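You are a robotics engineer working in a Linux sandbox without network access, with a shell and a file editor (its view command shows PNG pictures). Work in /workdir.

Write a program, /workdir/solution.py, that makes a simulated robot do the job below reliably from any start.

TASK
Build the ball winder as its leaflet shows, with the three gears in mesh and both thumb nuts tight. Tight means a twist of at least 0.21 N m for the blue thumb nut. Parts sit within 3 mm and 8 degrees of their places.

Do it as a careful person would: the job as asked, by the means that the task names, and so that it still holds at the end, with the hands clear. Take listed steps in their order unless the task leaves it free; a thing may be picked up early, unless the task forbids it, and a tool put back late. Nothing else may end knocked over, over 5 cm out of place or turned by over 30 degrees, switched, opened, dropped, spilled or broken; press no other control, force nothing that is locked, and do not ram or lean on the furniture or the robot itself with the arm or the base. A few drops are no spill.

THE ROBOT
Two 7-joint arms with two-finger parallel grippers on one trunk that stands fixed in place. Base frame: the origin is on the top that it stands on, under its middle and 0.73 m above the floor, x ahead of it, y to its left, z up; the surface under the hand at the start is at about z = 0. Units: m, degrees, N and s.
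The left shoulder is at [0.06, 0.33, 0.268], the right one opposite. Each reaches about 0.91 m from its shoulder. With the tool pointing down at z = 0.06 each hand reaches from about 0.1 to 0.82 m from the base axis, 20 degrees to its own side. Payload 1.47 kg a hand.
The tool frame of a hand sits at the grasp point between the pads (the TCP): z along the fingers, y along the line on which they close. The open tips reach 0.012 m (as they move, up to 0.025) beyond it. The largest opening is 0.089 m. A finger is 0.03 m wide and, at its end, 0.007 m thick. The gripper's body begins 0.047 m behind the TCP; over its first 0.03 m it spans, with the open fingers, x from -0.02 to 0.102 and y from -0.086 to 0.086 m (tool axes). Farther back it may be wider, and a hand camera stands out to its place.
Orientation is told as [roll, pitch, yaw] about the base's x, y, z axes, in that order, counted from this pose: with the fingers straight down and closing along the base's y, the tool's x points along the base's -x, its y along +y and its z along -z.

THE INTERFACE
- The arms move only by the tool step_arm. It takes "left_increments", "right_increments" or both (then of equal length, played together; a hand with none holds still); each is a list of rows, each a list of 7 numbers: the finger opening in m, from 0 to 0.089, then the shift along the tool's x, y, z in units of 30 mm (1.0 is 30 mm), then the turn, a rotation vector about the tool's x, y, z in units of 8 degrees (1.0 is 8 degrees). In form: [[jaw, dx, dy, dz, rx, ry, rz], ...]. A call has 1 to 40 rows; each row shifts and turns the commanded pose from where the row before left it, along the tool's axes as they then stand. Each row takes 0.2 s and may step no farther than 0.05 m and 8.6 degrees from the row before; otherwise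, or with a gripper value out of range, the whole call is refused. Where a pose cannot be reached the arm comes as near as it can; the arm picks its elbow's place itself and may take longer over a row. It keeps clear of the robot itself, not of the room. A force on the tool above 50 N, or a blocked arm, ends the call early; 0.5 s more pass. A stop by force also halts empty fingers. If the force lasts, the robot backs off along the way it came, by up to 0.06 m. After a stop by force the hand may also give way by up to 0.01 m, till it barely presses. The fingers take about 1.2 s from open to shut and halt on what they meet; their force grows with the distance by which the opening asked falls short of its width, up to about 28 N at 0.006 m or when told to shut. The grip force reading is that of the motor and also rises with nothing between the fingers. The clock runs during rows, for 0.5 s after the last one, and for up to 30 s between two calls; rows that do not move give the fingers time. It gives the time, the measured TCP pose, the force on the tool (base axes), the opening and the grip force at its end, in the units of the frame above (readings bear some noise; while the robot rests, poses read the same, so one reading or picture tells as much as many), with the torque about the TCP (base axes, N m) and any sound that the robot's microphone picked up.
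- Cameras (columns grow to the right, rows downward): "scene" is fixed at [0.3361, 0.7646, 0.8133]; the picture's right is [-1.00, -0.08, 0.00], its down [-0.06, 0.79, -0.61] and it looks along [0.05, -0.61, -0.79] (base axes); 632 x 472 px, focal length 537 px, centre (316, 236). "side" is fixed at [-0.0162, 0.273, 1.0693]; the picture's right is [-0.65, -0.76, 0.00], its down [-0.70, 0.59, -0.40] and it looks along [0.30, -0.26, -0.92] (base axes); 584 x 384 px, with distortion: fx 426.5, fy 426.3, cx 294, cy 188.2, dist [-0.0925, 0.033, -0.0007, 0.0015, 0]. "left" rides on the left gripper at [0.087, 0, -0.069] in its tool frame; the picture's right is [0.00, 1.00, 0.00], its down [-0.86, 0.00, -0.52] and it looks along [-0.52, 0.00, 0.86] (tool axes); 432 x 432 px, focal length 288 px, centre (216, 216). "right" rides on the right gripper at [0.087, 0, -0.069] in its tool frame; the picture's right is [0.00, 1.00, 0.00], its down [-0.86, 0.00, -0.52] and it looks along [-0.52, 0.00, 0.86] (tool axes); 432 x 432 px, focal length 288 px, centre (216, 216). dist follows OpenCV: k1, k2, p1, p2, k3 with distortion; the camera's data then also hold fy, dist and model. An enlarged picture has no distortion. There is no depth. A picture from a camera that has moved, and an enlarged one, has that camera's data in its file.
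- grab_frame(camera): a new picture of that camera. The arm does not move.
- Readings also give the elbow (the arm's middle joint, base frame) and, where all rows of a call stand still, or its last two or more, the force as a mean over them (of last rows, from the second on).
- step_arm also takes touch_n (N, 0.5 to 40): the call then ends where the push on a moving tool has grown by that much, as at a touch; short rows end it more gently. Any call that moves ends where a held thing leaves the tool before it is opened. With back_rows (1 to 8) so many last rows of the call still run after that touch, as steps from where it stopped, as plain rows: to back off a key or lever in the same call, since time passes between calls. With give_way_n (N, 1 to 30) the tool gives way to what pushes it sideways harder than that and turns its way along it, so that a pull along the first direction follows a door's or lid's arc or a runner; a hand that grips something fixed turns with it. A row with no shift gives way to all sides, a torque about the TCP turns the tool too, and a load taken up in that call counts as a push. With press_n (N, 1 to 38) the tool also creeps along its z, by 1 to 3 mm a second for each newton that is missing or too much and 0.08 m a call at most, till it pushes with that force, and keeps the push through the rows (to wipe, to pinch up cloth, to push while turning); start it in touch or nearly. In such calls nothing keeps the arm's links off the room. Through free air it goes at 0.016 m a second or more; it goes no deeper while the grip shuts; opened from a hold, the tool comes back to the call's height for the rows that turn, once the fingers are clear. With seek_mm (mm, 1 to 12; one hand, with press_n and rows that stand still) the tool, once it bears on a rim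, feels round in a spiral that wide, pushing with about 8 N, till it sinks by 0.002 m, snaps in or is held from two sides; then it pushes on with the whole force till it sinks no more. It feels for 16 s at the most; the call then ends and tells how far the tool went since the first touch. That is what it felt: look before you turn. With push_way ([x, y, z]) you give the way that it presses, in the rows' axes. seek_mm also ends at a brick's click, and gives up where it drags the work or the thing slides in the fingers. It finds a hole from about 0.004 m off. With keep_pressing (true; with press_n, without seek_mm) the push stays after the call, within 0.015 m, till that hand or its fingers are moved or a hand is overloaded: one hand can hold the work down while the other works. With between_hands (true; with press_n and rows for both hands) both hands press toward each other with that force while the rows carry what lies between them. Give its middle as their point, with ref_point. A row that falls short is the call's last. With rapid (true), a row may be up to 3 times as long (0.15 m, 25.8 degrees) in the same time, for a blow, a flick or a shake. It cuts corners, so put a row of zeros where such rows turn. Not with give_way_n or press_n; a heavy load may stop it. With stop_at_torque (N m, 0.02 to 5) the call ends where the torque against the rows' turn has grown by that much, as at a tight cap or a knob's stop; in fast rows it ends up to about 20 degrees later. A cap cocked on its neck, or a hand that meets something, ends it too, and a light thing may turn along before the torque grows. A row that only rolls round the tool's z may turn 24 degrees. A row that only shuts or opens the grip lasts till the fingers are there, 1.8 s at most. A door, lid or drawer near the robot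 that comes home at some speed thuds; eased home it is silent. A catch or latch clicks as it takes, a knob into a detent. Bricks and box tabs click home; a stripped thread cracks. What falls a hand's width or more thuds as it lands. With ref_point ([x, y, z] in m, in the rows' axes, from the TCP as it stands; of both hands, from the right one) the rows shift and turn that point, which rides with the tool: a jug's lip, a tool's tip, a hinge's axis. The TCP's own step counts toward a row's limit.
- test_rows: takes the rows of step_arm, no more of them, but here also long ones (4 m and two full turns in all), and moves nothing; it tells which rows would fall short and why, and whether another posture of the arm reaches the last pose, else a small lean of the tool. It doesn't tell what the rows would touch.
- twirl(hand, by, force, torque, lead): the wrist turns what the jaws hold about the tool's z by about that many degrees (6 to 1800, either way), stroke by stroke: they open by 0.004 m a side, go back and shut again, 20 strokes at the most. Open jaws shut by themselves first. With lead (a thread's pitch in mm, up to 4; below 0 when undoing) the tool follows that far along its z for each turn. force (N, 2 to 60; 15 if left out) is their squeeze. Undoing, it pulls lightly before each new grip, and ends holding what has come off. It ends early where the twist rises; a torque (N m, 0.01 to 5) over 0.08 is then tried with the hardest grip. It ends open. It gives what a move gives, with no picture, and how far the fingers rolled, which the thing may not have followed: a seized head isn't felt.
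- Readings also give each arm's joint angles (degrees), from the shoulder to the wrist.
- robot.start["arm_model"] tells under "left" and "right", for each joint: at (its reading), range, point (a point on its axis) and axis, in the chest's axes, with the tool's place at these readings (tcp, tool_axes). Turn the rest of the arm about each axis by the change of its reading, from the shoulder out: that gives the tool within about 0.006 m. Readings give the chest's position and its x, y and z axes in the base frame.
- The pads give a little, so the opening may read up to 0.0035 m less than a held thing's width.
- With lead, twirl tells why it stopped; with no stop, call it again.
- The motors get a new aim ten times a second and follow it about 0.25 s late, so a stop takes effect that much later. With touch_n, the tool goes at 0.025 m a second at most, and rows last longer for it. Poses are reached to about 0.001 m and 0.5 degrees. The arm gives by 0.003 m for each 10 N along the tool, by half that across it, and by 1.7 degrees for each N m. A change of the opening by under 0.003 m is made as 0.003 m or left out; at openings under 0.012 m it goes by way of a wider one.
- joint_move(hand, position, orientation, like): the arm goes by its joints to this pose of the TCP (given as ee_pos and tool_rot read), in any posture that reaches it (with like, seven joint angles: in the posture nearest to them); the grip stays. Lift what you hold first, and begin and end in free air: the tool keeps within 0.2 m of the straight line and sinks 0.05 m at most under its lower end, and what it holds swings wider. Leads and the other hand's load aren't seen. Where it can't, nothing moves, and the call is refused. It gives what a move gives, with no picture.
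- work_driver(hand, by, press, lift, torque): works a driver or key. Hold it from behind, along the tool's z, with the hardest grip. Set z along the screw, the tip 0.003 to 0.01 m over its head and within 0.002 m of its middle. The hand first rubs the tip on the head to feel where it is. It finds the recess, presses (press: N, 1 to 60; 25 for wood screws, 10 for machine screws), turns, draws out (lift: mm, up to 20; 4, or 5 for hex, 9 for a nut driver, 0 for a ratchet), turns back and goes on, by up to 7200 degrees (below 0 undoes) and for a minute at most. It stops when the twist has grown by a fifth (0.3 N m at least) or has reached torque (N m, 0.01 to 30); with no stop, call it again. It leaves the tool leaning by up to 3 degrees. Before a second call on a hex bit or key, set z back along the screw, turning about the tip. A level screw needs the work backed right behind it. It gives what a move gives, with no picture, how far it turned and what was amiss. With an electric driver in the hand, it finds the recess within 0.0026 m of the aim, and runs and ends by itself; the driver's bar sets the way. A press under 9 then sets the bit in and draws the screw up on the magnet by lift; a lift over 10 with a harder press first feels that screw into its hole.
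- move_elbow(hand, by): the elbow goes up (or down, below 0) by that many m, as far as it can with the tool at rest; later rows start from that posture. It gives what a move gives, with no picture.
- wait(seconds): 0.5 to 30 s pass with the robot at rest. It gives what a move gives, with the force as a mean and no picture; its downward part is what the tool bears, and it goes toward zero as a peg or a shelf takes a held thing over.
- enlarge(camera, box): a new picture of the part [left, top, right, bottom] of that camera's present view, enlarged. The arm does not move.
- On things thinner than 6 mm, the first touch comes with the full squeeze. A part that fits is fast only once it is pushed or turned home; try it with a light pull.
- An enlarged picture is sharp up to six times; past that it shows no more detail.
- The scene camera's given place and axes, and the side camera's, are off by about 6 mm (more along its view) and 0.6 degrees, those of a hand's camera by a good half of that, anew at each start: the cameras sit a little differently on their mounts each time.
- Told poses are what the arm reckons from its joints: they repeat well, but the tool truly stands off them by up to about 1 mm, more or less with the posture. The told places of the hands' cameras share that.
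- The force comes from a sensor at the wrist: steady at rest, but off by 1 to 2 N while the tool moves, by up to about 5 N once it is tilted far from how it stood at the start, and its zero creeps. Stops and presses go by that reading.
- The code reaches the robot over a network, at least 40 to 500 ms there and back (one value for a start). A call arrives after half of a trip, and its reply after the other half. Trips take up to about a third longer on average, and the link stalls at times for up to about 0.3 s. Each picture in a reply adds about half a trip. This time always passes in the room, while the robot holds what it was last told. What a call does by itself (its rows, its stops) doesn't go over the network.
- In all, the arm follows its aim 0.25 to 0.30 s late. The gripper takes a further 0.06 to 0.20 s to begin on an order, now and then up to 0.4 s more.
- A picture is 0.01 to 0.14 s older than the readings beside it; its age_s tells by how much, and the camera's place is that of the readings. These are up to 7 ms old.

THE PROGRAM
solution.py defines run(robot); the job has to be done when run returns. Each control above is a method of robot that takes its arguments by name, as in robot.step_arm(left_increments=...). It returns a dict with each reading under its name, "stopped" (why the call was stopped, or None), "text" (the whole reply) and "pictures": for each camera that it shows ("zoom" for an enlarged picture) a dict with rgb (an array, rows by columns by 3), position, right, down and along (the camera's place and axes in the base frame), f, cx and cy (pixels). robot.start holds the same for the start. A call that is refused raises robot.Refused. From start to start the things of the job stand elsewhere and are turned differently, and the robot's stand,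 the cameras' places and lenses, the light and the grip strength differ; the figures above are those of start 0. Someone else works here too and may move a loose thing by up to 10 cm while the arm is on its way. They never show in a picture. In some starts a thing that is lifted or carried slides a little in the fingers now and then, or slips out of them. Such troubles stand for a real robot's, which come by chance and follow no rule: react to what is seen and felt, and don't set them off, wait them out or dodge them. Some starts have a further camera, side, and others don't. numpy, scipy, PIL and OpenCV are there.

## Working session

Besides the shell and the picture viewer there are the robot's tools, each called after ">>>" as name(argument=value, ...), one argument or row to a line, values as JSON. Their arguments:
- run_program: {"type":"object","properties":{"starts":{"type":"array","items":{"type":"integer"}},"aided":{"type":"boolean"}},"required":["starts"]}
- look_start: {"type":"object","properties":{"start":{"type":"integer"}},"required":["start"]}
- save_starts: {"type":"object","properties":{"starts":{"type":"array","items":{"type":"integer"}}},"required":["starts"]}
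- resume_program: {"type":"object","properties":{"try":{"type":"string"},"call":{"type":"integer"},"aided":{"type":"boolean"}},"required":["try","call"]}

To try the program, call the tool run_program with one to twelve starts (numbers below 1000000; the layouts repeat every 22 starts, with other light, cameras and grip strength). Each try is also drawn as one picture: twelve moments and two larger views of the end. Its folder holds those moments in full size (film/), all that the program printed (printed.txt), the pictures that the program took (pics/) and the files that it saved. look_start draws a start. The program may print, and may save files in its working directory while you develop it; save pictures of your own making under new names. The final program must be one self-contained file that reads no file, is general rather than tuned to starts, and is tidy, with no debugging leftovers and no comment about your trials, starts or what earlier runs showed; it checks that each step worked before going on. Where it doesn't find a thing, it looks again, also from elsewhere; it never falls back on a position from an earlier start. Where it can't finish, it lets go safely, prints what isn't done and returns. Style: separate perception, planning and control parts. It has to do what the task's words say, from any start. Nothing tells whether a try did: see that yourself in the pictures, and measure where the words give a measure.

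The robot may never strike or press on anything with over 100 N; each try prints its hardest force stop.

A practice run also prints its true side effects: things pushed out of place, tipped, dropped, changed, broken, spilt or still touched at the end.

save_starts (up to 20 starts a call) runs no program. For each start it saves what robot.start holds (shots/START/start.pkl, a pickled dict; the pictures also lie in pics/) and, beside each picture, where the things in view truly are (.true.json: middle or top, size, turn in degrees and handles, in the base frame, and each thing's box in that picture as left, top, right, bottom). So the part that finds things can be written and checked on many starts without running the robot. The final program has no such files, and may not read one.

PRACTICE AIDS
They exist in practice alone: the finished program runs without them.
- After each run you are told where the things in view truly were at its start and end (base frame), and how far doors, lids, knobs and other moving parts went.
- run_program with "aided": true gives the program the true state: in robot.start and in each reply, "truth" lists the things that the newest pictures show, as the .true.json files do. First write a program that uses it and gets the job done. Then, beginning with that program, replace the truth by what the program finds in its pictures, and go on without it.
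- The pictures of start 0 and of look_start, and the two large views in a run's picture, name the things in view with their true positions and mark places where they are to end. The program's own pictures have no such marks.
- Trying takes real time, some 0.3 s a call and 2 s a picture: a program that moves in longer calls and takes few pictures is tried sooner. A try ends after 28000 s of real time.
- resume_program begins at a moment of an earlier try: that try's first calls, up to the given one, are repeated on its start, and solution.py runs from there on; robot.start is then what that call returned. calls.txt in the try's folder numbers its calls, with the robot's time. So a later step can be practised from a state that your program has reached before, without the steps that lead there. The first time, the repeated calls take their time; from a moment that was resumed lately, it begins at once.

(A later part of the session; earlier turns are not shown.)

```bash
cd /workdir/runs; for d in 041_*; do echo $d; grep -E "TROUBLE|RECOVER|SHOVE|CRASH" $d/notes.txt | cut -c1-160 | head -8; done; awk '/===== inner tension/{p=1} p' 041_start5063/notes.txt | cut -c1-200 | head -70; grep "=====" 041_start5063/notes.txt | tail -3
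```

```text
041_start208
041_start5017
#163 TROUBLE the brass bush does not lie as it did
#529 TROUBLE the fingers did not close on the washer
041_start5026
#715 TROUBLE the winding spool does not lie as it did
041_start5036
#135 TROUBLE the brass bush does not lie as it did
041_start5063
#156 TROUBLE no way for the right arm
#156 TROUBLE no way for the right arm
#205 TROUBLE the brass bush does not lie as it did
#879 TROUBLE the tension post does not lie as it did
#941 TROUBLE the tension post does not lie as it did
#967 TROUBLE the tension post does not lie as it did
#1007 TROUBLE the tension post does not lie as it did
041_start5067
#249 TROUBLE the crank gear slipped from the fingers
#355 TROUBLE the idler gear slipped from the fingers
#398 TROUBLE the idler gear slipped from the fingers
041_start5073
#501 TROUBLE the thumb nut does not lie as it did
#632 TROUBLE the spool head slipped from the fingers
041_start5079
#821 ===== inner tension post
#825 plan inner tension post left direct cost 1.8 (1.14 4.24 65.74) tilt 165.00@-105 yaw 75.0
#832 remeasure tension post 1 score 0.75 0.75 support 0.63 0.64 (230.54 -216.35 9.25) tilt 0.08@132 yaw 0.0 -> (230.63 -216.01 8.93) tilt 0.00@109 yaw -0.0 OK
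#835 remeasure tension post 2 score 0.72 0.69 support 0.63 0.62 (230.63 -216.01 8.93) tilt 0.00@109 yaw -0.0 -> (230.47 -216.31 8.78) tilt 0.00@116 yaw -0.0 OK
#838 gripped tension post True opening 16.0 of 16.0 (13.29 -0.29 65.00) tilt 164.90@180 yaw 75.5 F [-0.4 -0.4 -0.2]
#841 in hand tension post support 0.68 (-0.53 0.00 0.15) tilt 0.81@20 yaw -0.2
#844 POSTURE [ 39.   0.  30. 113.   5.  54.  39.] [ 54.  -0.  16. 114.   5.  54.  39.]
#851 sight support 0.60 [-0.38 0.00 -0.03] sd [0.14 0.11 0.14]
#852 in hand tension post support 0.69 (0.41 -0.22 -0.31) tilt 0.53@-147 yaw 0.1
#853 lined up (-0.21 -0.05 17.95) tilt 0.14@129 yaw 0.0 F [-0.5 -0.2 -0.6]
#854 slid (-0.26 -0.26 -0.15) tilt 0.21@107 yaw 0.0 dF [0.6 0.1 0.9] stopped in row 15 
#856 in hand tension post support 0.66 (0.13 0.04 0.14) tilt 0.18@141 yaw 0.0
#856    left (-0.23 -0.19 -0.00) tilt 0.37@122 yaw 0.1
#861 seated tension post 1 score 0.65 support 0.76 (-0.25 0.18 0.21) tilt 0.29@89 yaw -0.0
#861 ===== outer tension post
#867 plan outer tension post right direct cost 3.5 (0.00 0.00 62.45) tilt 180.00@0 yaw -15.0
#876 remeasure tension post 1 score 0.59 0.59 support 0.55 0.54 (332.71 -284.23 9.22) tilt 0.06@168 yaw 0.0 -> (333.04 -284.17 9.10) tilt 0.00@27 yaw -0.0 OK
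#879 remeasure tension post 2 score 0.60 0.60 support 0.49 0.45 (333.04 -284.17 9.10) tilt 0.00@27 yaw -0.0 -> (332.82 -284.12 8.99) tilt 0.00@6 yaw -0.0 UNSURE
#879 TROUBLE the tension post does not lie as it did
#880 plan outer tension post right direct cost 3.5 (0.00 0.00 62.45) tilt 180.00@0 yaw -165.0
#897    twin 0.66 sunk 0.2 holes 0.00 (332.77 -283.99 8.85) tilt 0.10@36 yaw -0.0
#897    twin 0.45 sunk -10.6 holes 0.00 (333.27 -284.69 70.66) tilt 179.83@-134 yaw -0.0
#897 study tension post 3 score 0.66 support 0.50 (333.04 -284.17 9.10) tilt 0.00@27 yaw -0.0 -> (332.77 -283.99 8.85) tilt 0.10@36 yaw -0.0
#897 plan outer tension post right direct cost 3.6 (0.00 0.00 62.45) tilt 180.00@0 yaw 15.0
#904 remeasure tension post 4 score 0.66 0.66 support 0.50 0.48 (332.77 -283.99 8.85) tilt 0.10@36 yaw -0.0 -> (332.83 -284.32 8.90) tilt 0.00@28 yaw -0.0 UNSURE
#914    twin 0.65 sunk -0.0 holes 0.00 (332.83 -284.02 9.05) tilt 0.13@-1 yaw -0.0
#914    twin 0.37 sunk -7.9 holes 0.00 (332.14 -284.38 68.02) tilt 179.39@10 yaw -0.0
#914 study tension post 3 score 0.65 support 0.47 (332.77 -283.99 8.85) tilt 0.10@36 yaw -0.0 -> (332.83 -284.02 9.05) tilt 0.13@-1 yaw -0.0
#914 plan outer tension post right direct cost 3.5 (0.00 0.00 62.45) tilt 180.00@0 yaw -165.0
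#922 remeasure tension post 4 score 0.65 0.68 support 0.48 0.52 (332.83 -284.02 9.05) tilt 0.13@-1 yaw -0.0 -> (333.24 -284.17 8.97) tilt 0.00@102 yaw -0.0 UNSURE
#930    twin 0.66 sunk 0.1 holes 0.00 (332.85 -283.92 8.96) tilt 0.08@50 yaw -0.0
#930    twin 0.45 sunk -10.8 holes 0.00 (333.36 -284.64 70.80) tilt 179.82@-129 yaw -0.0
#930 study tension post 3 score 0.66 support 0.50 (332.83 -284.02 9.05) tilt 0.13@-1 yaw -0.0 -> (332.85 -283.92 8.96) tilt 0.08@50 yaw -0.0
#930 plan outer tension post right direct cost 3.6 (0.00 0.00 62.45) tilt 180.00@0 yaw 60.0
#938 remeasure tension post 4 score 0.66 0.69 support 0.51 0.54 (332.85 -283.92 8.96) tilt 0.08@50 yaw -0.0 -> (332.82 -284.02 9.06) tilt 0.00@115 yaw 0.0 OK
#941 remeasure tension post 5 score 0.63 0.55 support 0.49 0.45 (332.82 -284.02 9.06) tilt 0.00@115 yaw 0.0 -> (332.83 -284.33 8.93) tilt 0.00@80 yaw 0.0 UNSURE
#941 TROUBLE the tension post does not lie as it did
#942 plan outer tension post right direct cost 3.5 (0.00 0.00 62.45) tilt 180.00@0 yaw 105.0
#954 POSTURE [ 59.   0. -41. 121.  -3.  76. -11.] [ 40.   0. -22. 120.  -4.  76. -11.]
#956    twin 0.67 sunk 0.2 holes 0.00 (332.79 -283.91 8.79) tilt 0.01@18 yaw 0.0
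#956    twin 0.38 sunk -8.0 holes 0.00 (333.61 -285.00 68.14) tilt 179.22@102 yaw 0.0
#956 study tension post 3 score 0.67 support 0.52 (332.82 -284.02 9.06) tilt 0.00@115 yaw 0.0 -> (332.79 -283.91 8.79) tilt 0.01@18 yaw 0.0
#956 plan outer tension post right direct cost 3.5 (0.00 0.00 62.45) tilt 180.00@0 yaw 150.0
#964 remeasure tension post 4 score 0.67 0.66 support 0.51 0.49 (332.79 -283.91 8.79) tilt 0.01@18 yaw 0.0 -> (333.03 -284.14 8.91) tilt 0.00@169 yaw 0.0 OK
#967 remeasure tension post 5 score 0.65 0.62 support 0.50 0.45 (333.03 -284.14 8.91) tilt 0.00@169 yaw 0.0 -> (333.06 -284.08 8.91) tilt 0.00@148 yaw 0.0 UNSURE
#967 TROUBLE the tension post does not lie as it did
#968 plan outer tension post right direct cost 3.5 (0.00 0.00 62.45) tilt 180.00@0 yaw 180.0
#981    twin 0.64 sunk 0.1 holes 0.00 (332.61 -284.25 8.89) tilt 0.13@38 yaw -0.0
#981    twin 0.43 sunk -10.6 holes 0.00 (332.69 -283.41 70.65) tilt 179.83@-148 yaw -0.0
#981 study tension post 3 score 0.64 support 0.47 (333.03 -284.14 8.91) tilt 0.00@169 yaw 0.0 -> (332.61 -284.25 8.89) tilt 0.13@38 yaw -0.0
#981 plan outer tension post right direct cost 3.6 (0.00 0.00 62.45) tilt 180.00@0 yaw -165.0
#988 remeasure tension post 4 score 0.65 0.68 support 0.48 0.52 (332.61 -284.25 8.89) tilt 0.13@38 yaw -0.0 -> (333.09 -283.98 8.97) tilt 0.00@96 yaw 0.0 UNSURE
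#996    twin 0.66 sunk 0.3 holes 0.00 (332.83 -283.86 8.76) tilt 0.08@23 yaw -0.0
#996    twin 0.45 sunk -10.5 holes 0.00 (333.32 -284.60 70.51) tilt 179.84@-144 yaw -0.0
#996 study tension post 3 score 0.66 support 0.50 (332.61 -284.25 8.89) tilt 0.13@38 yaw -0.0 -> (332.83 -283.86 8.76) tilt 0.08@23 yaw -0.0
#996 plan outer tension post right direct cost 3.6 (0.00 0.00 62.45) tilt 180.00@0 yaw 180.0
#1004 remeasure tension post 4 score 0.67 0.68 support 0.51 0.52 (332.83 -283.86 8.76) tilt 0.08@23 yaw -0.0 -> (333.00 -283.92 8.91) tilt 0.00@87 yaw 0.0 OK
#1007 remeasure tension post 5 score 0.65 0.62 support 0.49 0.46 (333.00 -283.92 8.91) tilt 0.00@87 yaw 0.0 -> (333.08 -283.99 8.89) tilt 0.00@121 yaw 0.0 UNSURE
#1007 TROUBLE the tension post does not lie as it did
#1008 plan outer tension post right direct cost 3.5 (0.00 0.00 62.45) tilt 180.00@0 yaw 30.0
#1026    twin 0.65 sunk 0.1 holes 0.00 (332.85 -283.87 8.88) tilt 0.10@5 yaw -0.0
#1026    twin 0.37 sunk -7.7 holes 0.00 (332.13 -284.49 67.84) tilt 179.29@22 yaw -0.0
#1026 study tension post 3 score 0.65 support 0.48 (333.00 -283.92 8.91) tilt 0.00@87 yaw 0.0 -> (332.85 -283.87 8.88) tilt 0.10@5 yaw -0.0
#1026 plan outer tension post right direct cost 3.5 (0.00 0.00 62.45) tilt 180.00@0 yaw -135.0
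#1034 remeasure tension post 4 score 0.65 0.66 support 0.47 0.48 (332.85 -283.87 8.88) tilt 0.10@5 yaw -0.0 -> (332.98 -284.09 8.91) tilt 0.00@1 yaw -0.0 UNSURE
#1043    twin 0.65 sunk 0.2 holes 0.00 (332.75 -283.67 8.84) tilt 0.11@-6 yaw -0.0
#1043    twin 0.45 sunk -10.6 holes 0.00 (333.17 -284.30 70.67) tilt 179.83@-121 yaw 0.0
#1043 study tension post 3 score 0.65 support 0.49 (332.85 -283.87 8.88) tilt 0.10@5 yaw -0.0 -> (332.75 -283.67 8.84) tilt 0.11@-6 yaw -0.0
#1043 plan outer tension post right direct cost 3.6 (0.00 0.00 62.45) tilt 180.00@0 yaw -150.0
#1051 remeasure tension post 4 score 0.65 0.67 support 0.49 0.50 (332.75 -283.67 8.84) tilt 0.11@-6 yaw -0.0 -> (333.05 -284.05 8.93) tilt 0.00@118 yaw -0.0 UNSURE
#785 ===== winding spool
#821 ===== inner tension post
#861 ===== outer tension post
```

```bash
cd /workdir/runs/041_start5063; python3 -c "
import cv2,numpy as np
fs=['o0876_loose.jpg','o0879_loose.jpg','o0897_study0.jpg','o0897_study1.jpg','o0897_study2.jpg','o0835_loose.jpg']
ims=[cv2.resize(cv2.imread(f),(560,560)) for f in fs]
cv2.imwrite('/tmp/m.png',np.vstack([np.hstack(ims[:3]),np.hstack(ims[3:])]))"; awk -F'[# ]' '$2>=120 && $2<=210' notes.txt | grep -v stock | cut -c1-190; cd ..; grep -h "UNSURE" 036_*/notes.txt 041_*/notes.txt | grep -v "tension post" | cut -c1-200
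```

```text
#126 remeasure brass bush 1 score 0.86 0.86 support 0.78 0.78 (477.19 75.97 9.27) tilt 0.03@43 yaw -0.0 -> (477.17 75.99 8.77) tilt 0.00@-140 yaw 0.0 OK
#129 remeasure brass bush 2 score 0.88 0.90 support 0.81 0.84 (477.17 75.99 8.77) tilt 0.00@-140 yaw 0.0 -> (476.84 75.85 8.74) tilt 0.00@-131 yaw 0.0 OK
#132 gripped brass bush True opening 13.3 of 14.0 (-0.10 -0.11 32.06) tilt 179.86@44 yaw -179.9 F [ 0.  -0.1  0.6]
#135 in hand brass bush support 0.85 (-0.06 0.08 0.33) tilt 0.22@-178 yaw -0.0
#144 sight support 0.93 [0.08 0.01 -0.09] sd [0.08 0.20 0.15]
#145 in hand brass bush support 0.83 (0.21 0.02 -0.19) tilt 0.02@-75 yaw -0.0
#146 lined up (0.24 -0.13 32.57) tilt 0.22@-148 yaw -0.0 F [-0.2 -0.3 -0.1]
#147 slid (0.44 -0.23 -0.03) tilt 0.19@-175 yaw 0.0 dF [-0.7  1.4  4.8] 
#149 in hand brass bush support 0.84 (-0.02 -0.01 -0.10) tilt 0.26@-2 yaw -0.0
#149    left (0.42 -0.24 -0.13) tilt 0.08@-20 yaw -0.0
#154 seated brass bush 1 score 0.89 support 0.85 (0.29 0.00 -0.01) tilt 0.06@-169 yaw -0.0
#154 ===== bush on the idler axle
#156 plan bush on the idler axle right direct cost 2.4 (-0.00 -4.37 34.69) tilt 165.00@90 yaw -90.0
#156 TROUBLE no way for the right arm
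#156 plan bush on the idler axle right direct cost 1.3 (-0.00 -4.37 34.69) tilt 165.00@90 yaw 90.0
#156 TROUBLE no way for the right arm
#156 plan bush on the idler axle left direct cost 2.5 (0.00 0.00 31.40) tilt 180.00@0 yaw -120.0
#164 remeasure brass bush 1 score 0.84 0.84 support 0.77 0.77 (305.46 416.15 9.21) tilt 0.05@-61 yaw 0.0 -> (305.60 416.38 8.89) tilt 0.00@-136 yaw -0.0 OK
#167 remeasure brass bush 2 score 0.86 0.88 support 0.80 0.84 (305.60 416.38 8.89) tilt 0.00@-136 yaw -0.0 -> (305.35 416.49 8.77) tilt 0.00@-129 yaw -0.0 OK
#170 gripped brass bush True opening 14.0 of 14.0 (-0.26 0.19 31.33) tilt 179.86@134 yaw -120.0 F [0.  0.1 0. ]
#173 in hand brass bush support 0.83 (-0.14 -0.17 0.17) tilt 0.26@-146 yaw -0.0
#175 REFUSED joint_move it found no way there; nothing moved
#175 REFUSED joint_move it found no way there; nothing moved
#184 sight support 0.92 [-0.18 -0.13 -0.39] sd [0.07 0.17 0.15]
#185 in hand brass bush support 0.82 (0.10 0.23 -0.10) tilt 0.07@25 yaw -0.0
#186 lined up (-0.13 0.40 49.87) tilt 0.09@109 yaw 0.0 F [ 0.1  0.1 -0.1]
#187 slid (-0.29 0.34 0.17) tilt 0.09@109 yaw 0.0 dF [-0.4  0.4  2.9] 
#189 in hand brass bush support 0.79 (0.02 -0.08 0.04) tilt 0.14@115 yaw 0.0
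#189    left (-0.26 0.25 0.21) tilt 0.23@113 yaw 0.0
#194 seated brass bush 1 score 0.87 support 0.82 (-0.49 0.23 0.23) tilt 0.11@-36 yaw 0.0
#194 ===== bush on the crank axle
#196 plan bush on the crank axle right direct cost 3.4 (5.97 -5.97 36.06) tilt 150.00@135 yaw -45.0
#202 remeasure brass bush 1 score 0.84 0.84 support 0.82 0.82 (241.09 343.15 9.27) tilt 0.07@-21 yaw 0.0 -> (240.67 342.94 8.74) tilt 0.00@49 yaw 0.0 OK
#205 remeasure brass bush 2 score 0.30 0.00 support 0.44 0.01 (240.67 342.94 8.74) tilt 0.00@49 yaw 0.0 -> (239.69 342.87 9.38) tilt 0.00@44 yaw 0.0 UNSURE
#205 TROUBLE the brass bush does not lie as it did
#206 plan bush on the crank axle right direct cost 3.5 (2.19 -8.16 36.06) tilt 150.00@105 yaw -75.0
#210 gone brass bush (240.67 342.94 8.74) tilt 0.00@49 yaw 0.0
#210 search brass bush
#139 remeasure brass bush 2 score 0.22 0.00 support 0.37 0.00 (423.75 115.31 9.18) tilt 0.00@136 yaw -0.0 -> (424.04 114.91 9.18) tilt 0.00@142 yaw -0.0 UNSURE
#124 remeasure brass bush 2 score 0.22 0.00 support 0.39 0.01 (428.30 106.37 8.65) tilt 0.00@-136 yaw 0.0 -> (427.40 105.33 8.62) tilt 0.00@-140 yaw 0.0 UNSURE
#568 remeasure spool disc 2 score 0.38 0.00 support 0.45 0.02 (483.60 -434.07 8.60) tilt 0.00@-126 yaw -0.0 -> (482.77 -432.61 8.60) tilt 0.00@-126 yaw -0.0 UNSURE
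#327 remeasure brass bush 5 score 0.49 0.00 support 0.63 0.00 (487.16 257.80 9.68) tilt 0.00@152 yaw 90.0 -> (487.80 257.89 9.67) tilt 0.00@150 yaw 90.0 UNSURE
#163 remeasure brass bush 2 score 0.24 0.00 support 0.40 0.02 (208.10 275.15 9.08) tilt 0.00@29 yaw 0.0 -> (210.71 275.74 8.59) tilt 0.00@22 yaw 0.0 UNSURE
#715 remeasure winding spool 2 score 0.52 0.28 support 0.79 0.76 (273.36 -398.89 8.91) tilt 0.00@145 yaw 0.0 -> (273.32 -399.03 8.95) tilt 0.00@148 yaw 0.0 UNSURE
#135 remeasure brass bush 2 score 0.22 0.00 support 0.36 0.00 (441.72 273.19 9.20) tilt 0.00@53 yaw 0.0 -> (442.27 273.02 9.21) tilt 0.00@68 yaw 0.0 UNSURE
#205 remeasure brass bush 2 score 0.30 0.00 support 0.44 0.01 (240.67 342.94 8.74) tilt 0.00@49 yaw 0.0 -> (239.69 342.87 9.38) tilt 0.00@44 yaw 0.0 UNSURE
#501 remeasure thumb nut 2 score 0.23 0.00 support 0.36 0.00 (311.93 -228.61 9.22) tilt 0.00@-29 yaw 0.0 -> (311.97 -228.26 9.22) tilt 0.00@-29 yaw 0.0 UNSURE[ WARN:0@0.030] global loadsave.cpp:275 findDecoder imread_('o0879_loose.jpg'): can't open/read file: check file path/integrity
Traceback (most recent call last):
  File "<string>", line 4, in <module>
    ims=[cv2.resize(cv2.imread(f),(560,560)) for f in fs]
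         ~~~~~~~~~~^^^^^^^^^^^^^^^^^^^^^^^^^
cv2.error: OpenCV(4.12.0) /io/opencv/modules/imgproc/src/resize.cpp:4208: error: (-215:Assertion failed) !ssize.empty() in function 'resize'
```

View /tmp/m.png

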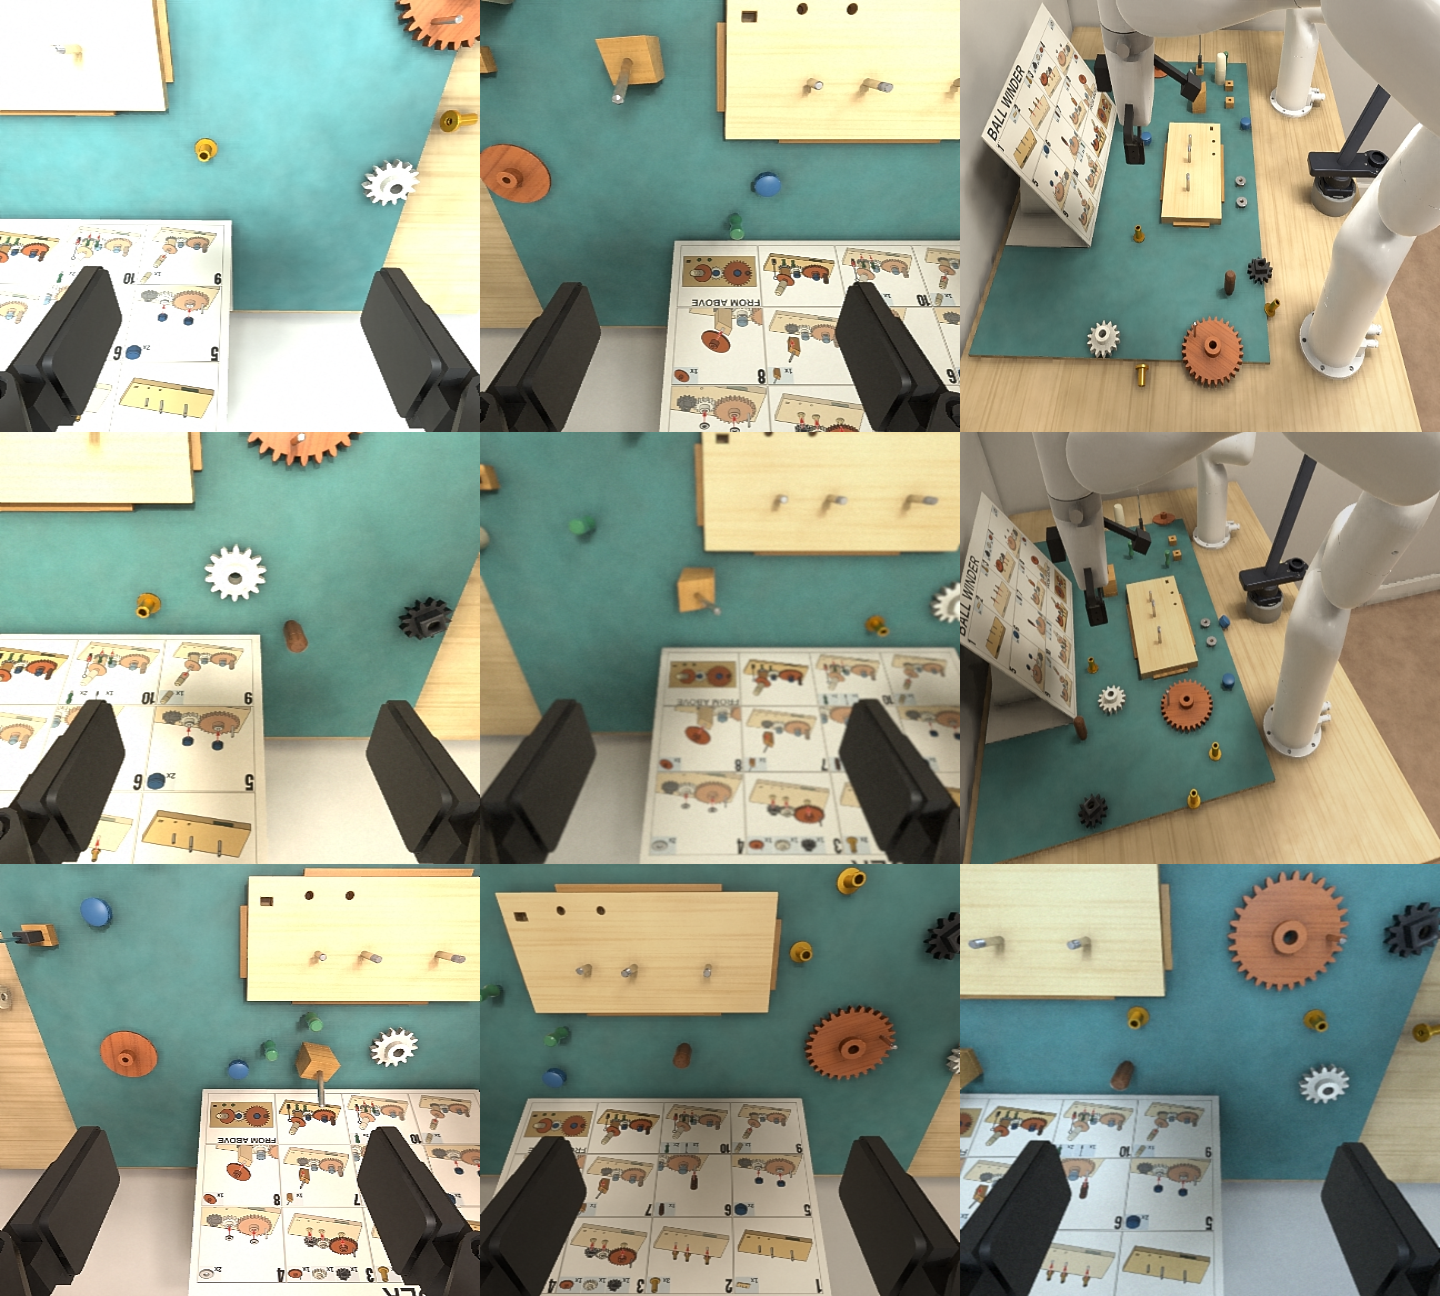

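```bash
cd /workdir/runs/041_start5063; python3 -c "
import cv2,numpy as np
fs=['o0876_loose.jpg','o0879_unsure.jpg','o0897_study0.jpg','o0897_study1.jpg','o0897_study2.jpg','o0835_loose.jpg']
ims=[cv2.resize(cv2.imread(f),(560,560)) for f in fs]
cv2.imwrite('/tmp/m2.png',np.vstack([np.hstack(ims[:3]),np.hstack(ims[3:])]))"
```

```text
(no output)
```

View /tmp/m2.png

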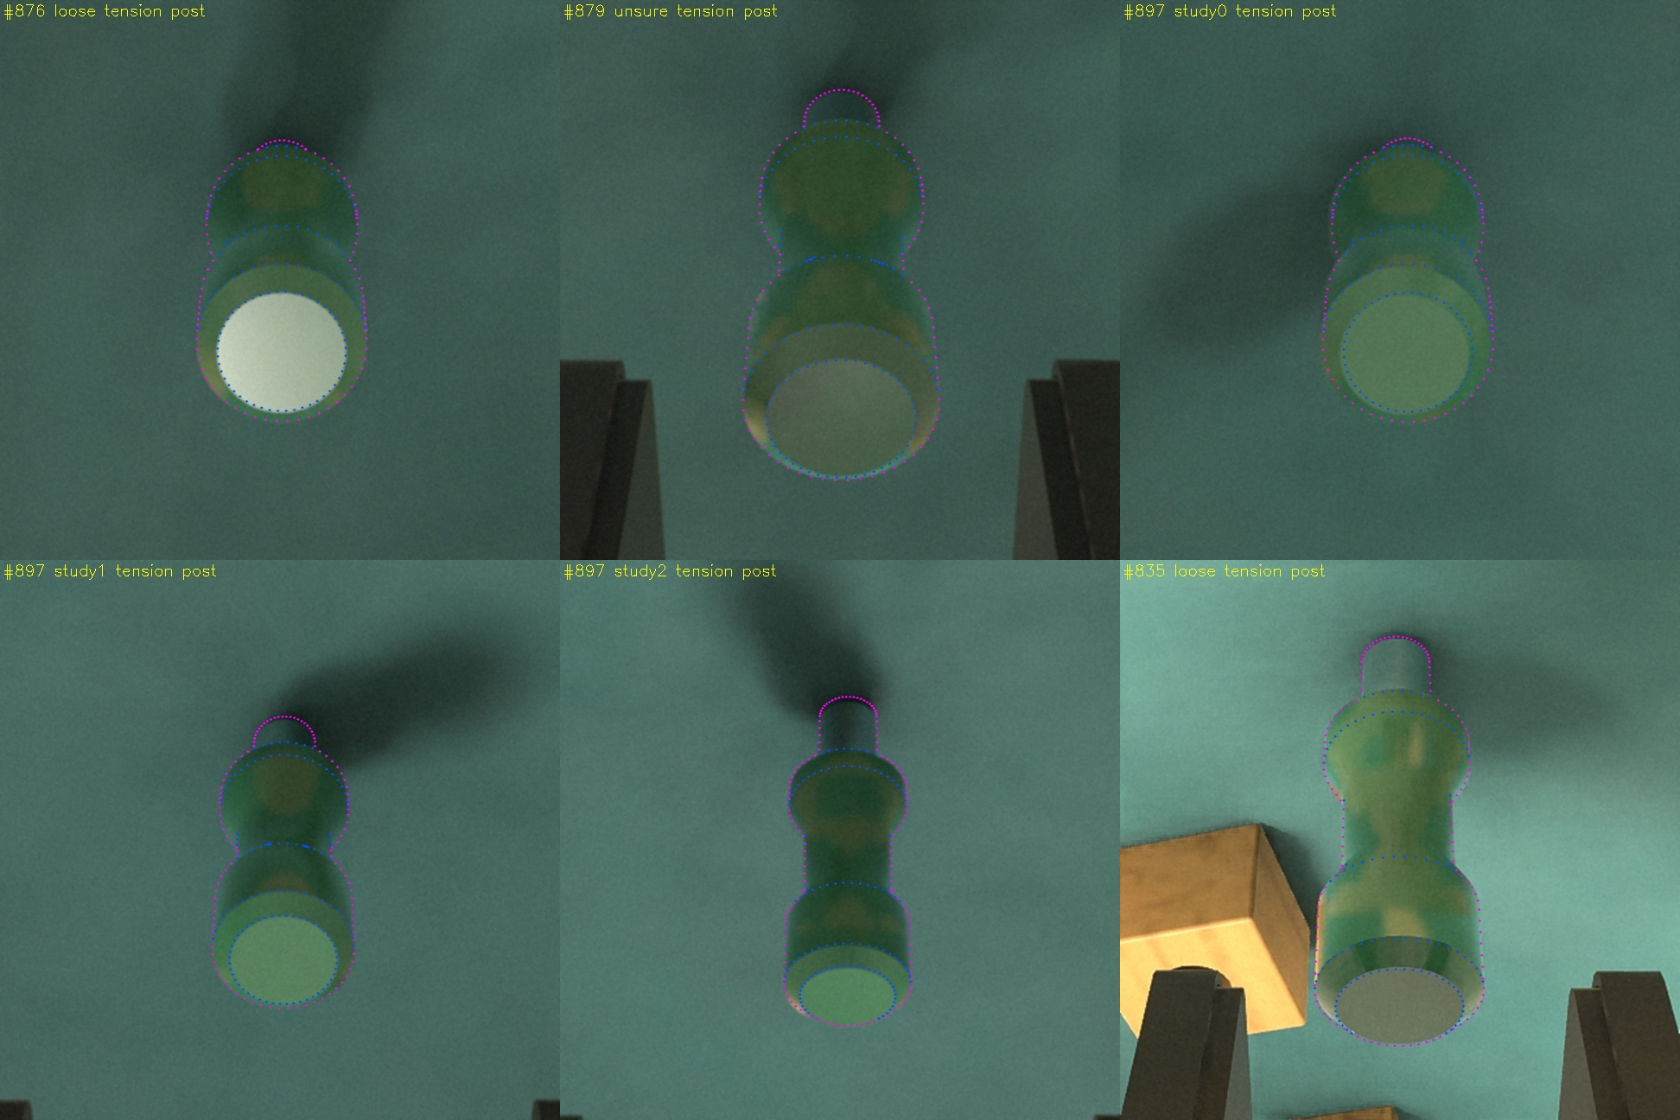

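```bash
cd /workdir/runs; python3 - <<'EOF'
import glob,re,collections,numpy as np
D=collections.defaultdict(list)
for f in glob.glob('03[0136]_*/notes.txt')+glob.glob('041_*/notes.txt'):
    run=f.split('/')[0]
    for l in open(f):
        n=l.split()[0]
        m=re.match(r'#\d+ remeasure (.*?) \d score (\S+) (\S+) support (\S+) (\S+)',l)
        if m and float(m[3])>0.1:
            D['rem sup',m[1]].append((float(m[4]),run,n)); D['rem last',m[1]].append((float(m[5]),run,n)); D['rem score',m[1]].append((min(float(m[2]),float(m[3])),run,n))
        m=re.match(r'#\d+ in hand (.*?) support (\S+)',l)
        if m: D['hand',m[1]].append((float(m[2]),run,n))
        m=re.match(r'#\d+ seated (.*?) \d score (\S+) support (\S+)',l)
        if m: D['seated sup',m[1]].append((float(m[3]),run,n)); D['seated score',m[1]].append((float(m[2]),run,n))
        m=re.match(r'#\d+ mate (.*?) support (\S+)',l)
        if m: D['mate',m[1]].append((float(m[2]),run,n))
        m=re.match(r'#\d+ sight support (\S+)',l)
        if m: D['sight',''].append((float(m[1]),run,n))
for k in sorted(D):
    v=sorted(D[k]); 
    best={}
    for s,r,n in v: best.setdefault(r,(s,n))
    if v[0][0]<0.58: print(k,len(v),'med %.2f'%np.median([x[0] for x in v]),[(s,r[:3]+'_'+r[9:],n) for r,(s,n) in list(best.items())[:3]])
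EOF
```

```text
('hand', 'tension post') 175 med 0.64 [(0.52, '030_5', '#783'), (0.53, '036_212', '#693'), (0.55, '030_15', '#927')]
('hand', 'thumb nut') 241 med 0.74 [(0.52, '041_5063', '#576'), (0.57, '033_45', '#865'), (0.63, '036_209', '#681')]
('mate', 'spool gear') 29 med 0.67 [(0.0, '041_5073', '#694'), (0.6, '031_56', '#656'), (0.6, '036_206', '#581')]
('mate', 'spool head') 56 med 0.82 [(0.52, '041_5036', '#717'), (0.68, '041_5073', '#775'), (0.72, '031_56', '#700')]
('rem last', 'brass bush') 252 med 0.81 [(0.49, '030_16', '#219'), (0.51, '036_214', '#225'), (0.64, '030_12', '#156')]
('rem last', 'spool head') 72 med 0.87 [(0.32, '033_4', '#856'), (0.77, '033_44', '#774'), (0.77, '041_5073', '#624')]
('rem last', 'tension post') 142 med 0.59 [(0.45, '041_5063', '#1102'), (0.48, '036_214', '#707'), (0.49, '033_45', '#1605')]
('rem last', 'thumb nut') 188 med 0.68 [(0.47, '031_18', '#627'), (0.55, '033_45', '#850'), (0.56, '041_5063', '#617')]
('rem last', 'washer') 171 med 0.77 [(0.45, '041_5017', '#521'), (0.53, '033_45', '#568'), (0.58, '031_50', '#433')]
('rem score', 'brass bush') 252 med 0.83 [(0.51, '030_16', '#219'), (0.52, '036_214', '#225'), (0.56, '036_209', '#163')]
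('rem score', 'spool head') 72 med 0.88 [(0.48, '033_4', '#856'), (0.54, '041_5017', '#709'), (0.66, '033_45', '#1058')]
('rem score', 'tension post') 142 med 0.68 [(0.55, '031_4', '#1035'), (0.55, '041_5063', '#941'), (0.57, '041_5067', '#864')]
('rem score', 'washer') 171 med 0.75 [(0.49, '031_45', '#492'), (0.52, '031_50', '#436'), (0.53, '033_50', '#442')]
('rem score', 'winding spool') 61 med 0.88 [(0.28, '041_5026', '#715'), (0.56, '041_208', '#734'), (0.56, '041_5073', '#755')]
('rem score', 'yarn guide') 76 med 0.67 [(0.56, '030_5', '#801'), (0.56, '036_209', '#1027'), (0.56, '036_214', '#805')]
('rem sup', 'brass bush') 252 med 0.80 [(0.52, '030_16', '#219'), (0.57, '036_214', '#225'), (0.64, '033_45', '#130')]
('rem sup', 'spool head') 72 med 0.87 [(0.32, '033_4', '#856'), (0.72, '033_44', '#774'), (0.74, '041_5073', '#676')]
('rem sup', 'tension post') 142 med 0.58 [(0.47, '041_5063', '#1034'), (0.48, '036_214', '#707'), (0.5, '033_4', '#1040')]
('rem sup', 'thumb nut') 188 med 0.69 [(0.5, '033_45', '#901'), (0.52, '031_18', '#627'), (0.56, '030_21', '#763')]
('rem sup', 'washer') 171 med 0.72 [(0.57, '031_45', '#555'), (0.6, '031_50', '#436'), (0.61, '033_45', '#568')]
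('seated score', 'brass bush') 108 med 0.84 [(0.46, '036_204', '#161'), (0.48, '033_59', '#151'), (0.51, '036_206', '#190')]
('seated score', 'crank gear') 36 med 0.83 [(0.56, '041_5036', '#330'), (0.59, '030_15', '#371'), (0.59, '036_203', '#304')]
('seated score', 'crank grip') 33 med 0.53 [(0.11, '030_15', '#772'), (0.24, '030_7', '#563'), (0.42, '030_12', '#618')]
('seated score', 'spool gear') 36 med 0.64 [(0.56, '033_4', '#443'), (0.57, '030_4', '#350'), (0.57, '031_4', '#447')]
('seated score', 'tension post') 55 med 0.62 [(0.55, '041_5079', '#750'), (0.56, '033_45', '#1632'), (0.56, '036_212', '#698')]
('seated score', 'washer') 72 med 0.42 [(0.1, '036_206', '#381'), (0.15, '041_5073', '#419'), (0.18, '031_44', '#396')]
('seated score', 'winding spool') 31 med 0.86 [(0.0, '041_5026', '#768'), (0.72, '031_18', '#1010'), (0.73, '036_209', '#913')]
('seated score', 'yarn guide') 28 med 0.66 [(0.53, '031_18', '#1239'), (0.53, '041_5036', '#852'), (0.59, '030_12', '#867')]
('seated sup', 'crank grip') 33 med 0.71 [(0.17, '030_7', '#563'), (0.63, '036_214', '#575'), (0.64, '041_5073', '#615')]
('seated sup', 'spool gear') 36 med 0.69 [(0.54, '031_18', '#359'), (0.63, '033_59', '#452'), (0.65, '030_4', '#350')]
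('seated sup', 'tension post') 55 med 0.71 [(0.55, '041_5079', '#750'), (0.58, '036_206', '#721'), (0.58, '036_212', '#698')]
('seated sup', 'winding spool') 31 med 0.85 [(0.55, '031_18', '#1010'), (0.64, '036_209', '#913'), (0.79, '030_15', '#899')]
('sight', '') 575 med 0.68 [(0.38, '036_202', '#922'), (0.39, '041_5036', '#835'), (0.42, '033_4', '#1059')]
```

```bash
cd /workdir/runs; awk -F'[# ]' '$2>=505 && $2<=575' 041_start5017/notes.txt | cut -c1-190; echo; awk -F'[# ]' '$2>=625 && $2<=720' 041_start5073/notes.txt | cut -c1-190; grep -n "class Kind" -A42 /workdir/dev/src/12_kit.py | cut -c1-150; grep -n "^POST\b\|^NUT\b" -A5 /workdir/dev/src/12_kit.py
```

```text
#509 seated washer 1 score 0.25 support 0.80 (-0.05 -0.36 0.02) tilt 0.87@43 yaw -0.0
#509 ===== washer on the crank axle
#509 plan washer on the crank axle right direct cost 1.3 (0.00 0.00 21.44) tilt 180.00@0 yaw 30.0
#514 remeasure washer 1 score 0.74 0.75 support 0.67 0.69 (225.06 20.03 17.35) tilt 0.03@-39 yaw 0.0 -> (222.43 18.50 9.27) tilt 0.00@25 yaw -0.0 OK
#514 plan washer on the crank axle right direct cost 4.8 (0.00 0.00 27.44) tilt 180.00@0 yaw 180.0
#521 remeasure washer 2 score 0.61 0.57 support 0.66 0.45 (222.43 18.50 9.27) tilt 0.00@25 yaw -0.0 -> (225.91 19.50 10.87) tilt 0.00@172 yaw -0.0 OK
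#524 remeasure washer 3 score 0.69 0.74 support 0.64 0.79 (225.91 19.50 10.87) tilt 0.00@172 yaw -0.0 -> (224.53 19.65 16.67) tilt 0.00@-178 yaw -0.0 OK
#527 gripped washer True opening 0.0 of 26.0 (0.47 0.20 27.43) tilt 179.90@89 yaw -179.9 F [-0.4  0.3  0.9]
#529 TROUBLE the fingers did not close on the washer
#530 plan washer on the crank axle right direct cost 1.3 (0.00 0.00 21.44) tilt 180.00@0 yaw -150.0
#543 study washer 3 score 0.76 support 0.81 (224.53 19.65 16.67) tilt 0.00@-178 yaw -0.0 -> (225.02 18.08 17.37) tilt 0.35@44 yaw -0.0
#543 plan washer on the crank axle right direct cost 1.3 (0.00 0.00 21.44) tilt 180.00@0 yaw -150.0
#551 remeasure washer 4 score 0.77 0.77 support 0.80 0.79 (225.02 18.08 17.37) tilt 0.35@44 yaw -0.0 -> (225.02 17.86 17.32) tilt 0.00@58 yaw -0.0 OK
#554 remeasure washer 5 score 0.77 0.77 support 0.80 0.80 (225.02 17.86 17.32) tilt 0.00@58 yaw -0.0 -> (224.85 17.90 17.33) tilt 0.00@-19 yaw -0.0 OK
#557 gripped washer True opening 25.6 of 26.0 (-0.37 -0.26 21.56) tilt 179.70@-0 yaw -149.9 F [-0.9  1.5  0.5]
#560 in hand washer support 0.88 (0.03 -0.11 0.05) tilt 0.41@-76 yaw -0.0
#569 sight support 0.72 [0.13 -0.04 0.29] sd [0.06 0.05 0.11]
#570 in hand washer support 0.87 (0.18 0.14 -0.03) tilt 0.22@-99 yaw -0.1
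#571 lined up (0.22 0.06 15.53) tilt 0.24@-11 yaw 0.0 F [-0.1  0.6  0.2]
#572 slid (-0.03 -0.25 0.13) tilt 0.18@-33 yaw 0.0 dF [0.1 0.  0. ] 
#574 in hand washer support 0.85 (-0.26 -0.16 0.29) tilt 0.20@21 yaw -0.1
#574    left (-0.31 -0.51 0.62) tilt 0.34@-4 yaw -0.1

#627 remeasure spool head 2 score 0.80 0.79 support 0.77 0.77 (233.33 -326.80 8.36) tilt 0.00@72 yaw -70.6 -> (233.22 -326.76 8.43) tilt 0.00@81 yaw -70.7 OK
#630 gripped spool head True opening 37.9 of 38.0 (0.07 -0.12 70.97) tilt 179.90@1 yaw -179.9 F [-0.1 -0.1  0.6]
#632 TROUBLE the spool head slipped from the fingers
#633 search spool head
#649    candidate 0.70 (233.68 -327.64 8.75) tilt 0.09@109 yaw -74.2 
#663 study spool head 3 score 0.77 support 0.74 (233.68 -327.64 8.75) tilt 0.09@109 yaw -74.2 -> (233.02 -327.87 8.02) tilt 0.07@71 yaw -74.2
#669 plan spool head left direct cost 4.3 (-11.54 0.00 30.01) tilt 135.00@-0 yaw -0.0
#676 remeasure spool head 4 score 0.76 0.77 support 0.74 0.80 (233.02 -327.87 8.02) tilt 0.07@71 yaw -74.2 -> (233.34 -327.56 8.55) tilt 0.01@15 yaw -73.7 OK
#679 remeasure spool head 5 score 0.76 0.81 support 0.75 0.83 (233.34 -327.56 8.55) tilt 0.01@15 yaw -73.7 -> (233.57 -326.87 8.64) tilt 0.01@23 yaw -73.5 OK
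#682 gripped spool head True opening 37.9 of 38.0 (-13.45 -0.08 29.20) tilt 135.00@0 yaw -0.2 F [-0.2 -1.  -0.9]
#685 in hand spool head support 0.87 (0.43 0.28 0.10) tilt 0.24@135 yaw -0.1
#687 POSTURE [ 61.   9.  -3. 130. -10. -12.  -8.] [ 53.   9.  11. 129.  15. -12. -31.]
#693 sight support 0.86 [0.37 0.44 0.51] sd [0.09 0.12 0.20]
#694 mate spool gear support 0.00 seen 0 (0.00 -0.00 0.00) tilt 0.00@81 yaw -0.0
#697 in hand spool head support 0.88 (-0.05 0.03 0.07) tilt 0.13@-23 yaw 0.1
#698 lined up (0.60 -0.14 14.21) tilt 0.23@53 yaw 0.1 F [-0.4 -1.1 -2.2]
#699 slid (0.03 0.21 0.64) tilt 0.11@72 yaw 0.2 dF [-0.2  0.4  1.2] stopped in row 14 
#701 in hand spool head support 0.89 (0.02 -0.01 0.01) tilt 0.02@165 yaw 0.0
#701    left (0.05 0.20 0.65) tilt 0.11@80 yaw 0.2
#701 off by 0.3
#706 seated spool head 1 score 0.72 support 0.87 (-0.30 0.21 0.72) tilt 0.20@51 yaw 0.2
#706 ===== spool disc
#709 plan spool disc right direct cost 0.7 (0.00 0.00 31.00) tilt 180.00@0 yaw -150.0
#714 remeasure spool disc 1 score 0.84 0.84 support 0.75 0.75 (495.17 -341.60 9.20) tilt 0.16@-75 yaw 0.0 -> (495.66 -341.15 7.95) tilt 0.00@-114 yaw 0.0 OK
#717 remeasure spool disc 2 score 0.85 0.87 support 0.78 0.83 (495.66 -341.15 7.95) tilt 0.00@-114 yaw 0.0 -> (495.83 -340.79 8.01) tilt 0.00@-23 yaw 0.0 OK
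#720 gripped spool disc True opening 21.1 of 22.0 (0.01 -0.29 31.09) tilt 179.78@63 yaw -149.9 F [ 0.  -0.5  0.5]
40:class Kind:
41-    """A sort of part.  Its z axis points up its bore or tenon, from the end that goes on first."""
42-    name: str
43-    count: int
44-    colour: str
45-    shape: Shape
46-    blocks: list
47-    holds: list
48-    rests: tuple            # tilts of its z axis at which it can come to rest, likeliest first
49-    period: float = 0.0     # it looks the same after this turn about z; 0 if it is round
50-    teeth: int = 0
51-    marker: Shape = None    # the piece of a gear that tells one tooth from the next
52-    body: Shape = None      # what has the part's colour, if it also has steel pieces
53-    perches: tuple = (0.0,)     # heights in mm above the ground at which it may be kept
54-    stands: bool = True     # whether it can safely be stood on the mat
55-    guises: tuple = ()      # kinds of the same name: the part in a position that changes its looks
56-
57-    def __post_init__(self):
58-        self.body = self.body or self.shape
59-
60-    @property
61-    def lies(self):
62-        """The tilts at which it lies on its side."""
63-        return [tilt for tilt in self.rests if 35 < tilt < 110 and not self.teeth]
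64-
65-
66-SLANT = 25.0
67-PIN_ON_HEAD = make_pose([0, 0, 56 * MM], turn(EY, SLANT))
68-PIN_ON_CRANK = make_pose([-41 * MM, 0, 12 * MM])
69-SQUARE = (0, 90, 180, 270)
70-
71-BUSH = Kind("brass bush", 3, "brass",
72-            Shape([lathe((0, 12.4), (0.6, 13), (3.4, 13), (4, 12.4)),
73-                   lathe((4, 7), (29.4, 7), (30, 6.4))], [circle(4.2, 30), mouth(4.9)]),
74-            [drum(13, 0, 4), drum(7, 4, 30)], [Hold(5, 29.4, 14), Hold(0, 4, 26, spare=True)], (0, 24, 102, 180))
75-CRANK_PIN = moved(lathe((12, 3), (50.8, 3), (52, 1.8)), -41)
76-CRANK_GEAR = Kind("crank gear", 1, "red",
77-                  Shape(toothed_disc(28) + [lathe((12, 16), (24.8, 16)), CRANK_PIN], [circle(7.3, 24.8)]),
78-                  [drum(59.4, 0, 12), drum(16, 12, 25), drum(3, 12, 52, x=-41)],
79-                  [Hold(12, 24.8, 32)], (0, 8, 160), 360, 28, Shape([CRANK_PIN]))
80-IDLER = Kind("idler gear", 1, "white",
81-             Shape(toothed_disc(14) + [lathe((12, 14), (24.8, 14))], [circle(7.3, 24.8)]),
82-             [drum(31.4, 0, 12), drum(14, 12, 25)],
100:NUT = Kind("thumb nut", 2, "blue",
101-           Shape([lathe((0, 8.6), (5.8, 8.6)), lathe((5.8, 14.5), (19.3, 14.5), (20.6, 12.5), (21.5, 9))],
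102-                 [mouth(4.6)]),
103-           [drum(9, 0, 6), drum(15, 6, 21.5)], [Hold(3, 19.3, 29)], (0, 20, 42, 90, 180))
104-CRANK_GRIP = Kind("crank grip", 1, "brown",
105-                  Shape([lathe((0, 7.9), (12.5, 7.9)), lathe((12.5, 11), (50, 11), (55, 7))], [mouth(4)]),
--
134:POST = Kind("tension post", 2, "green", Shape([lathe((0, 3.2), (0.8, 4), (15, 4))] + POST_BODY),
135-            [drum(4, 0, 15), drum(8, 15, 51)], [Hold(36, 49, 16)], (0, 90, 180),
136-            body=Shape(POST_BODY), stands=False)
137-STAND = Kind("wooden stand", 2, "wood",
138-             Shape([box((-11.7, 11.7), (-11.7, 11.7), (0, 16.8))], [circle(4.6, 16.8)]),
139-             [slab((-12, 12), (-12, 12), (0, 17))], [], (0,), 90)
```

```bash
cd /workdir/runs; python3 -c "
import cv2,numpy as np,glob
fs=sorted(glob.glob('041_start5017/o05[12]*.jpg'))[:3]+sorted(glob.glob('041_start5073/o069*.jpg'))[:3]
print(fs)
ims=[cv2.resize(cv2.imread(f),(520,520)) for f in fs]
while len(ims)<6: ims.append(ims[0]*0)
cv2.imwrite('/tmp/m3.png',np.vstack([np.hstack(ims[:3]),np.hstack(ims[3:])]))"; awk -F'[# ]' '$2>=520 && $2<=530' 041_start5017/trace.txt | cut -c1-230
```

```text
['041_start5017/o0514_loose.jpg', '041_start5017/o0521_loose.jpg', '041_start5017/o0524_loose.jpg', '041_start5073/o0693_sight.jpg', '041_start5073/o0694_mate.jpg', '041_start5073/o0697_held.jpg']
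#522 811.3 step_arm right 7 {} [222.60 18.50 57.10] [0.1, 0.1, 0.1] F [-0.1, 0.1, 0.7] M [-0.03, -0.03, 0.0] jaw 0.0359 0.1 None 
#523 812.5 wait right 0 {'seconds': 0.6} [222.60 18.30 57.30] [0.1, 0.0, 0.1] F [-0.1, 0.2, 0.6] M [-0.05, -0.04, 0.0] jaw 0.0359 0.1 None 
#525 813.8 step_arm right 1 {} [224.80 19.90 64.30] [0.1, 0.0, 0.1] F [-0.1, 0.1, 0.7] M [-0.03, -0.04, -0.01] jaw 0.0359 0.1 None 
#526 815.4 step_arm right 5 {'touch_n': 6} [225.00 19.50 44.00] [0.1, 0.1, 0.1] F [-0.4, 0.5, 0.5] M [-0.08, -0.07, 0.01] jaw 0.0359 0.0 None 
#527 816.9 step_arm right 1 {} [225.00 19.40 44.10] [0.1, 0.0, 0.1] F [-0.4, 0.3, 0.9] M [-0.07, -0.07, 0.0] jaw 0.0 22.3 None 
#528 818.3 step_arm right 1 {} [225.00 19.40 44.00] [0.1, 0.0, 0.1] F [-0.2, 0.4, 0.4] M [-0.07, -0.05, 0.01] jaw 0.0359 0.1 None 
#529 819.1 step_arm right 1 {} [224.30 19.40 64.20] [0.1, 0.0, 0.1] F [-0.1, 0.2, 0.1] M [-0.06, -0.03, 0.0] jaw 0.0359 0.1 None 
#530 821.1 step_arm right 7 {} [224.40 19.00 184.40] [0.1, 0.0, 0.1] F [-0.1, 0.5, 0.3] M [-0.09, -0.04, 0.0] jaw 0.0359 0.0 None 
```

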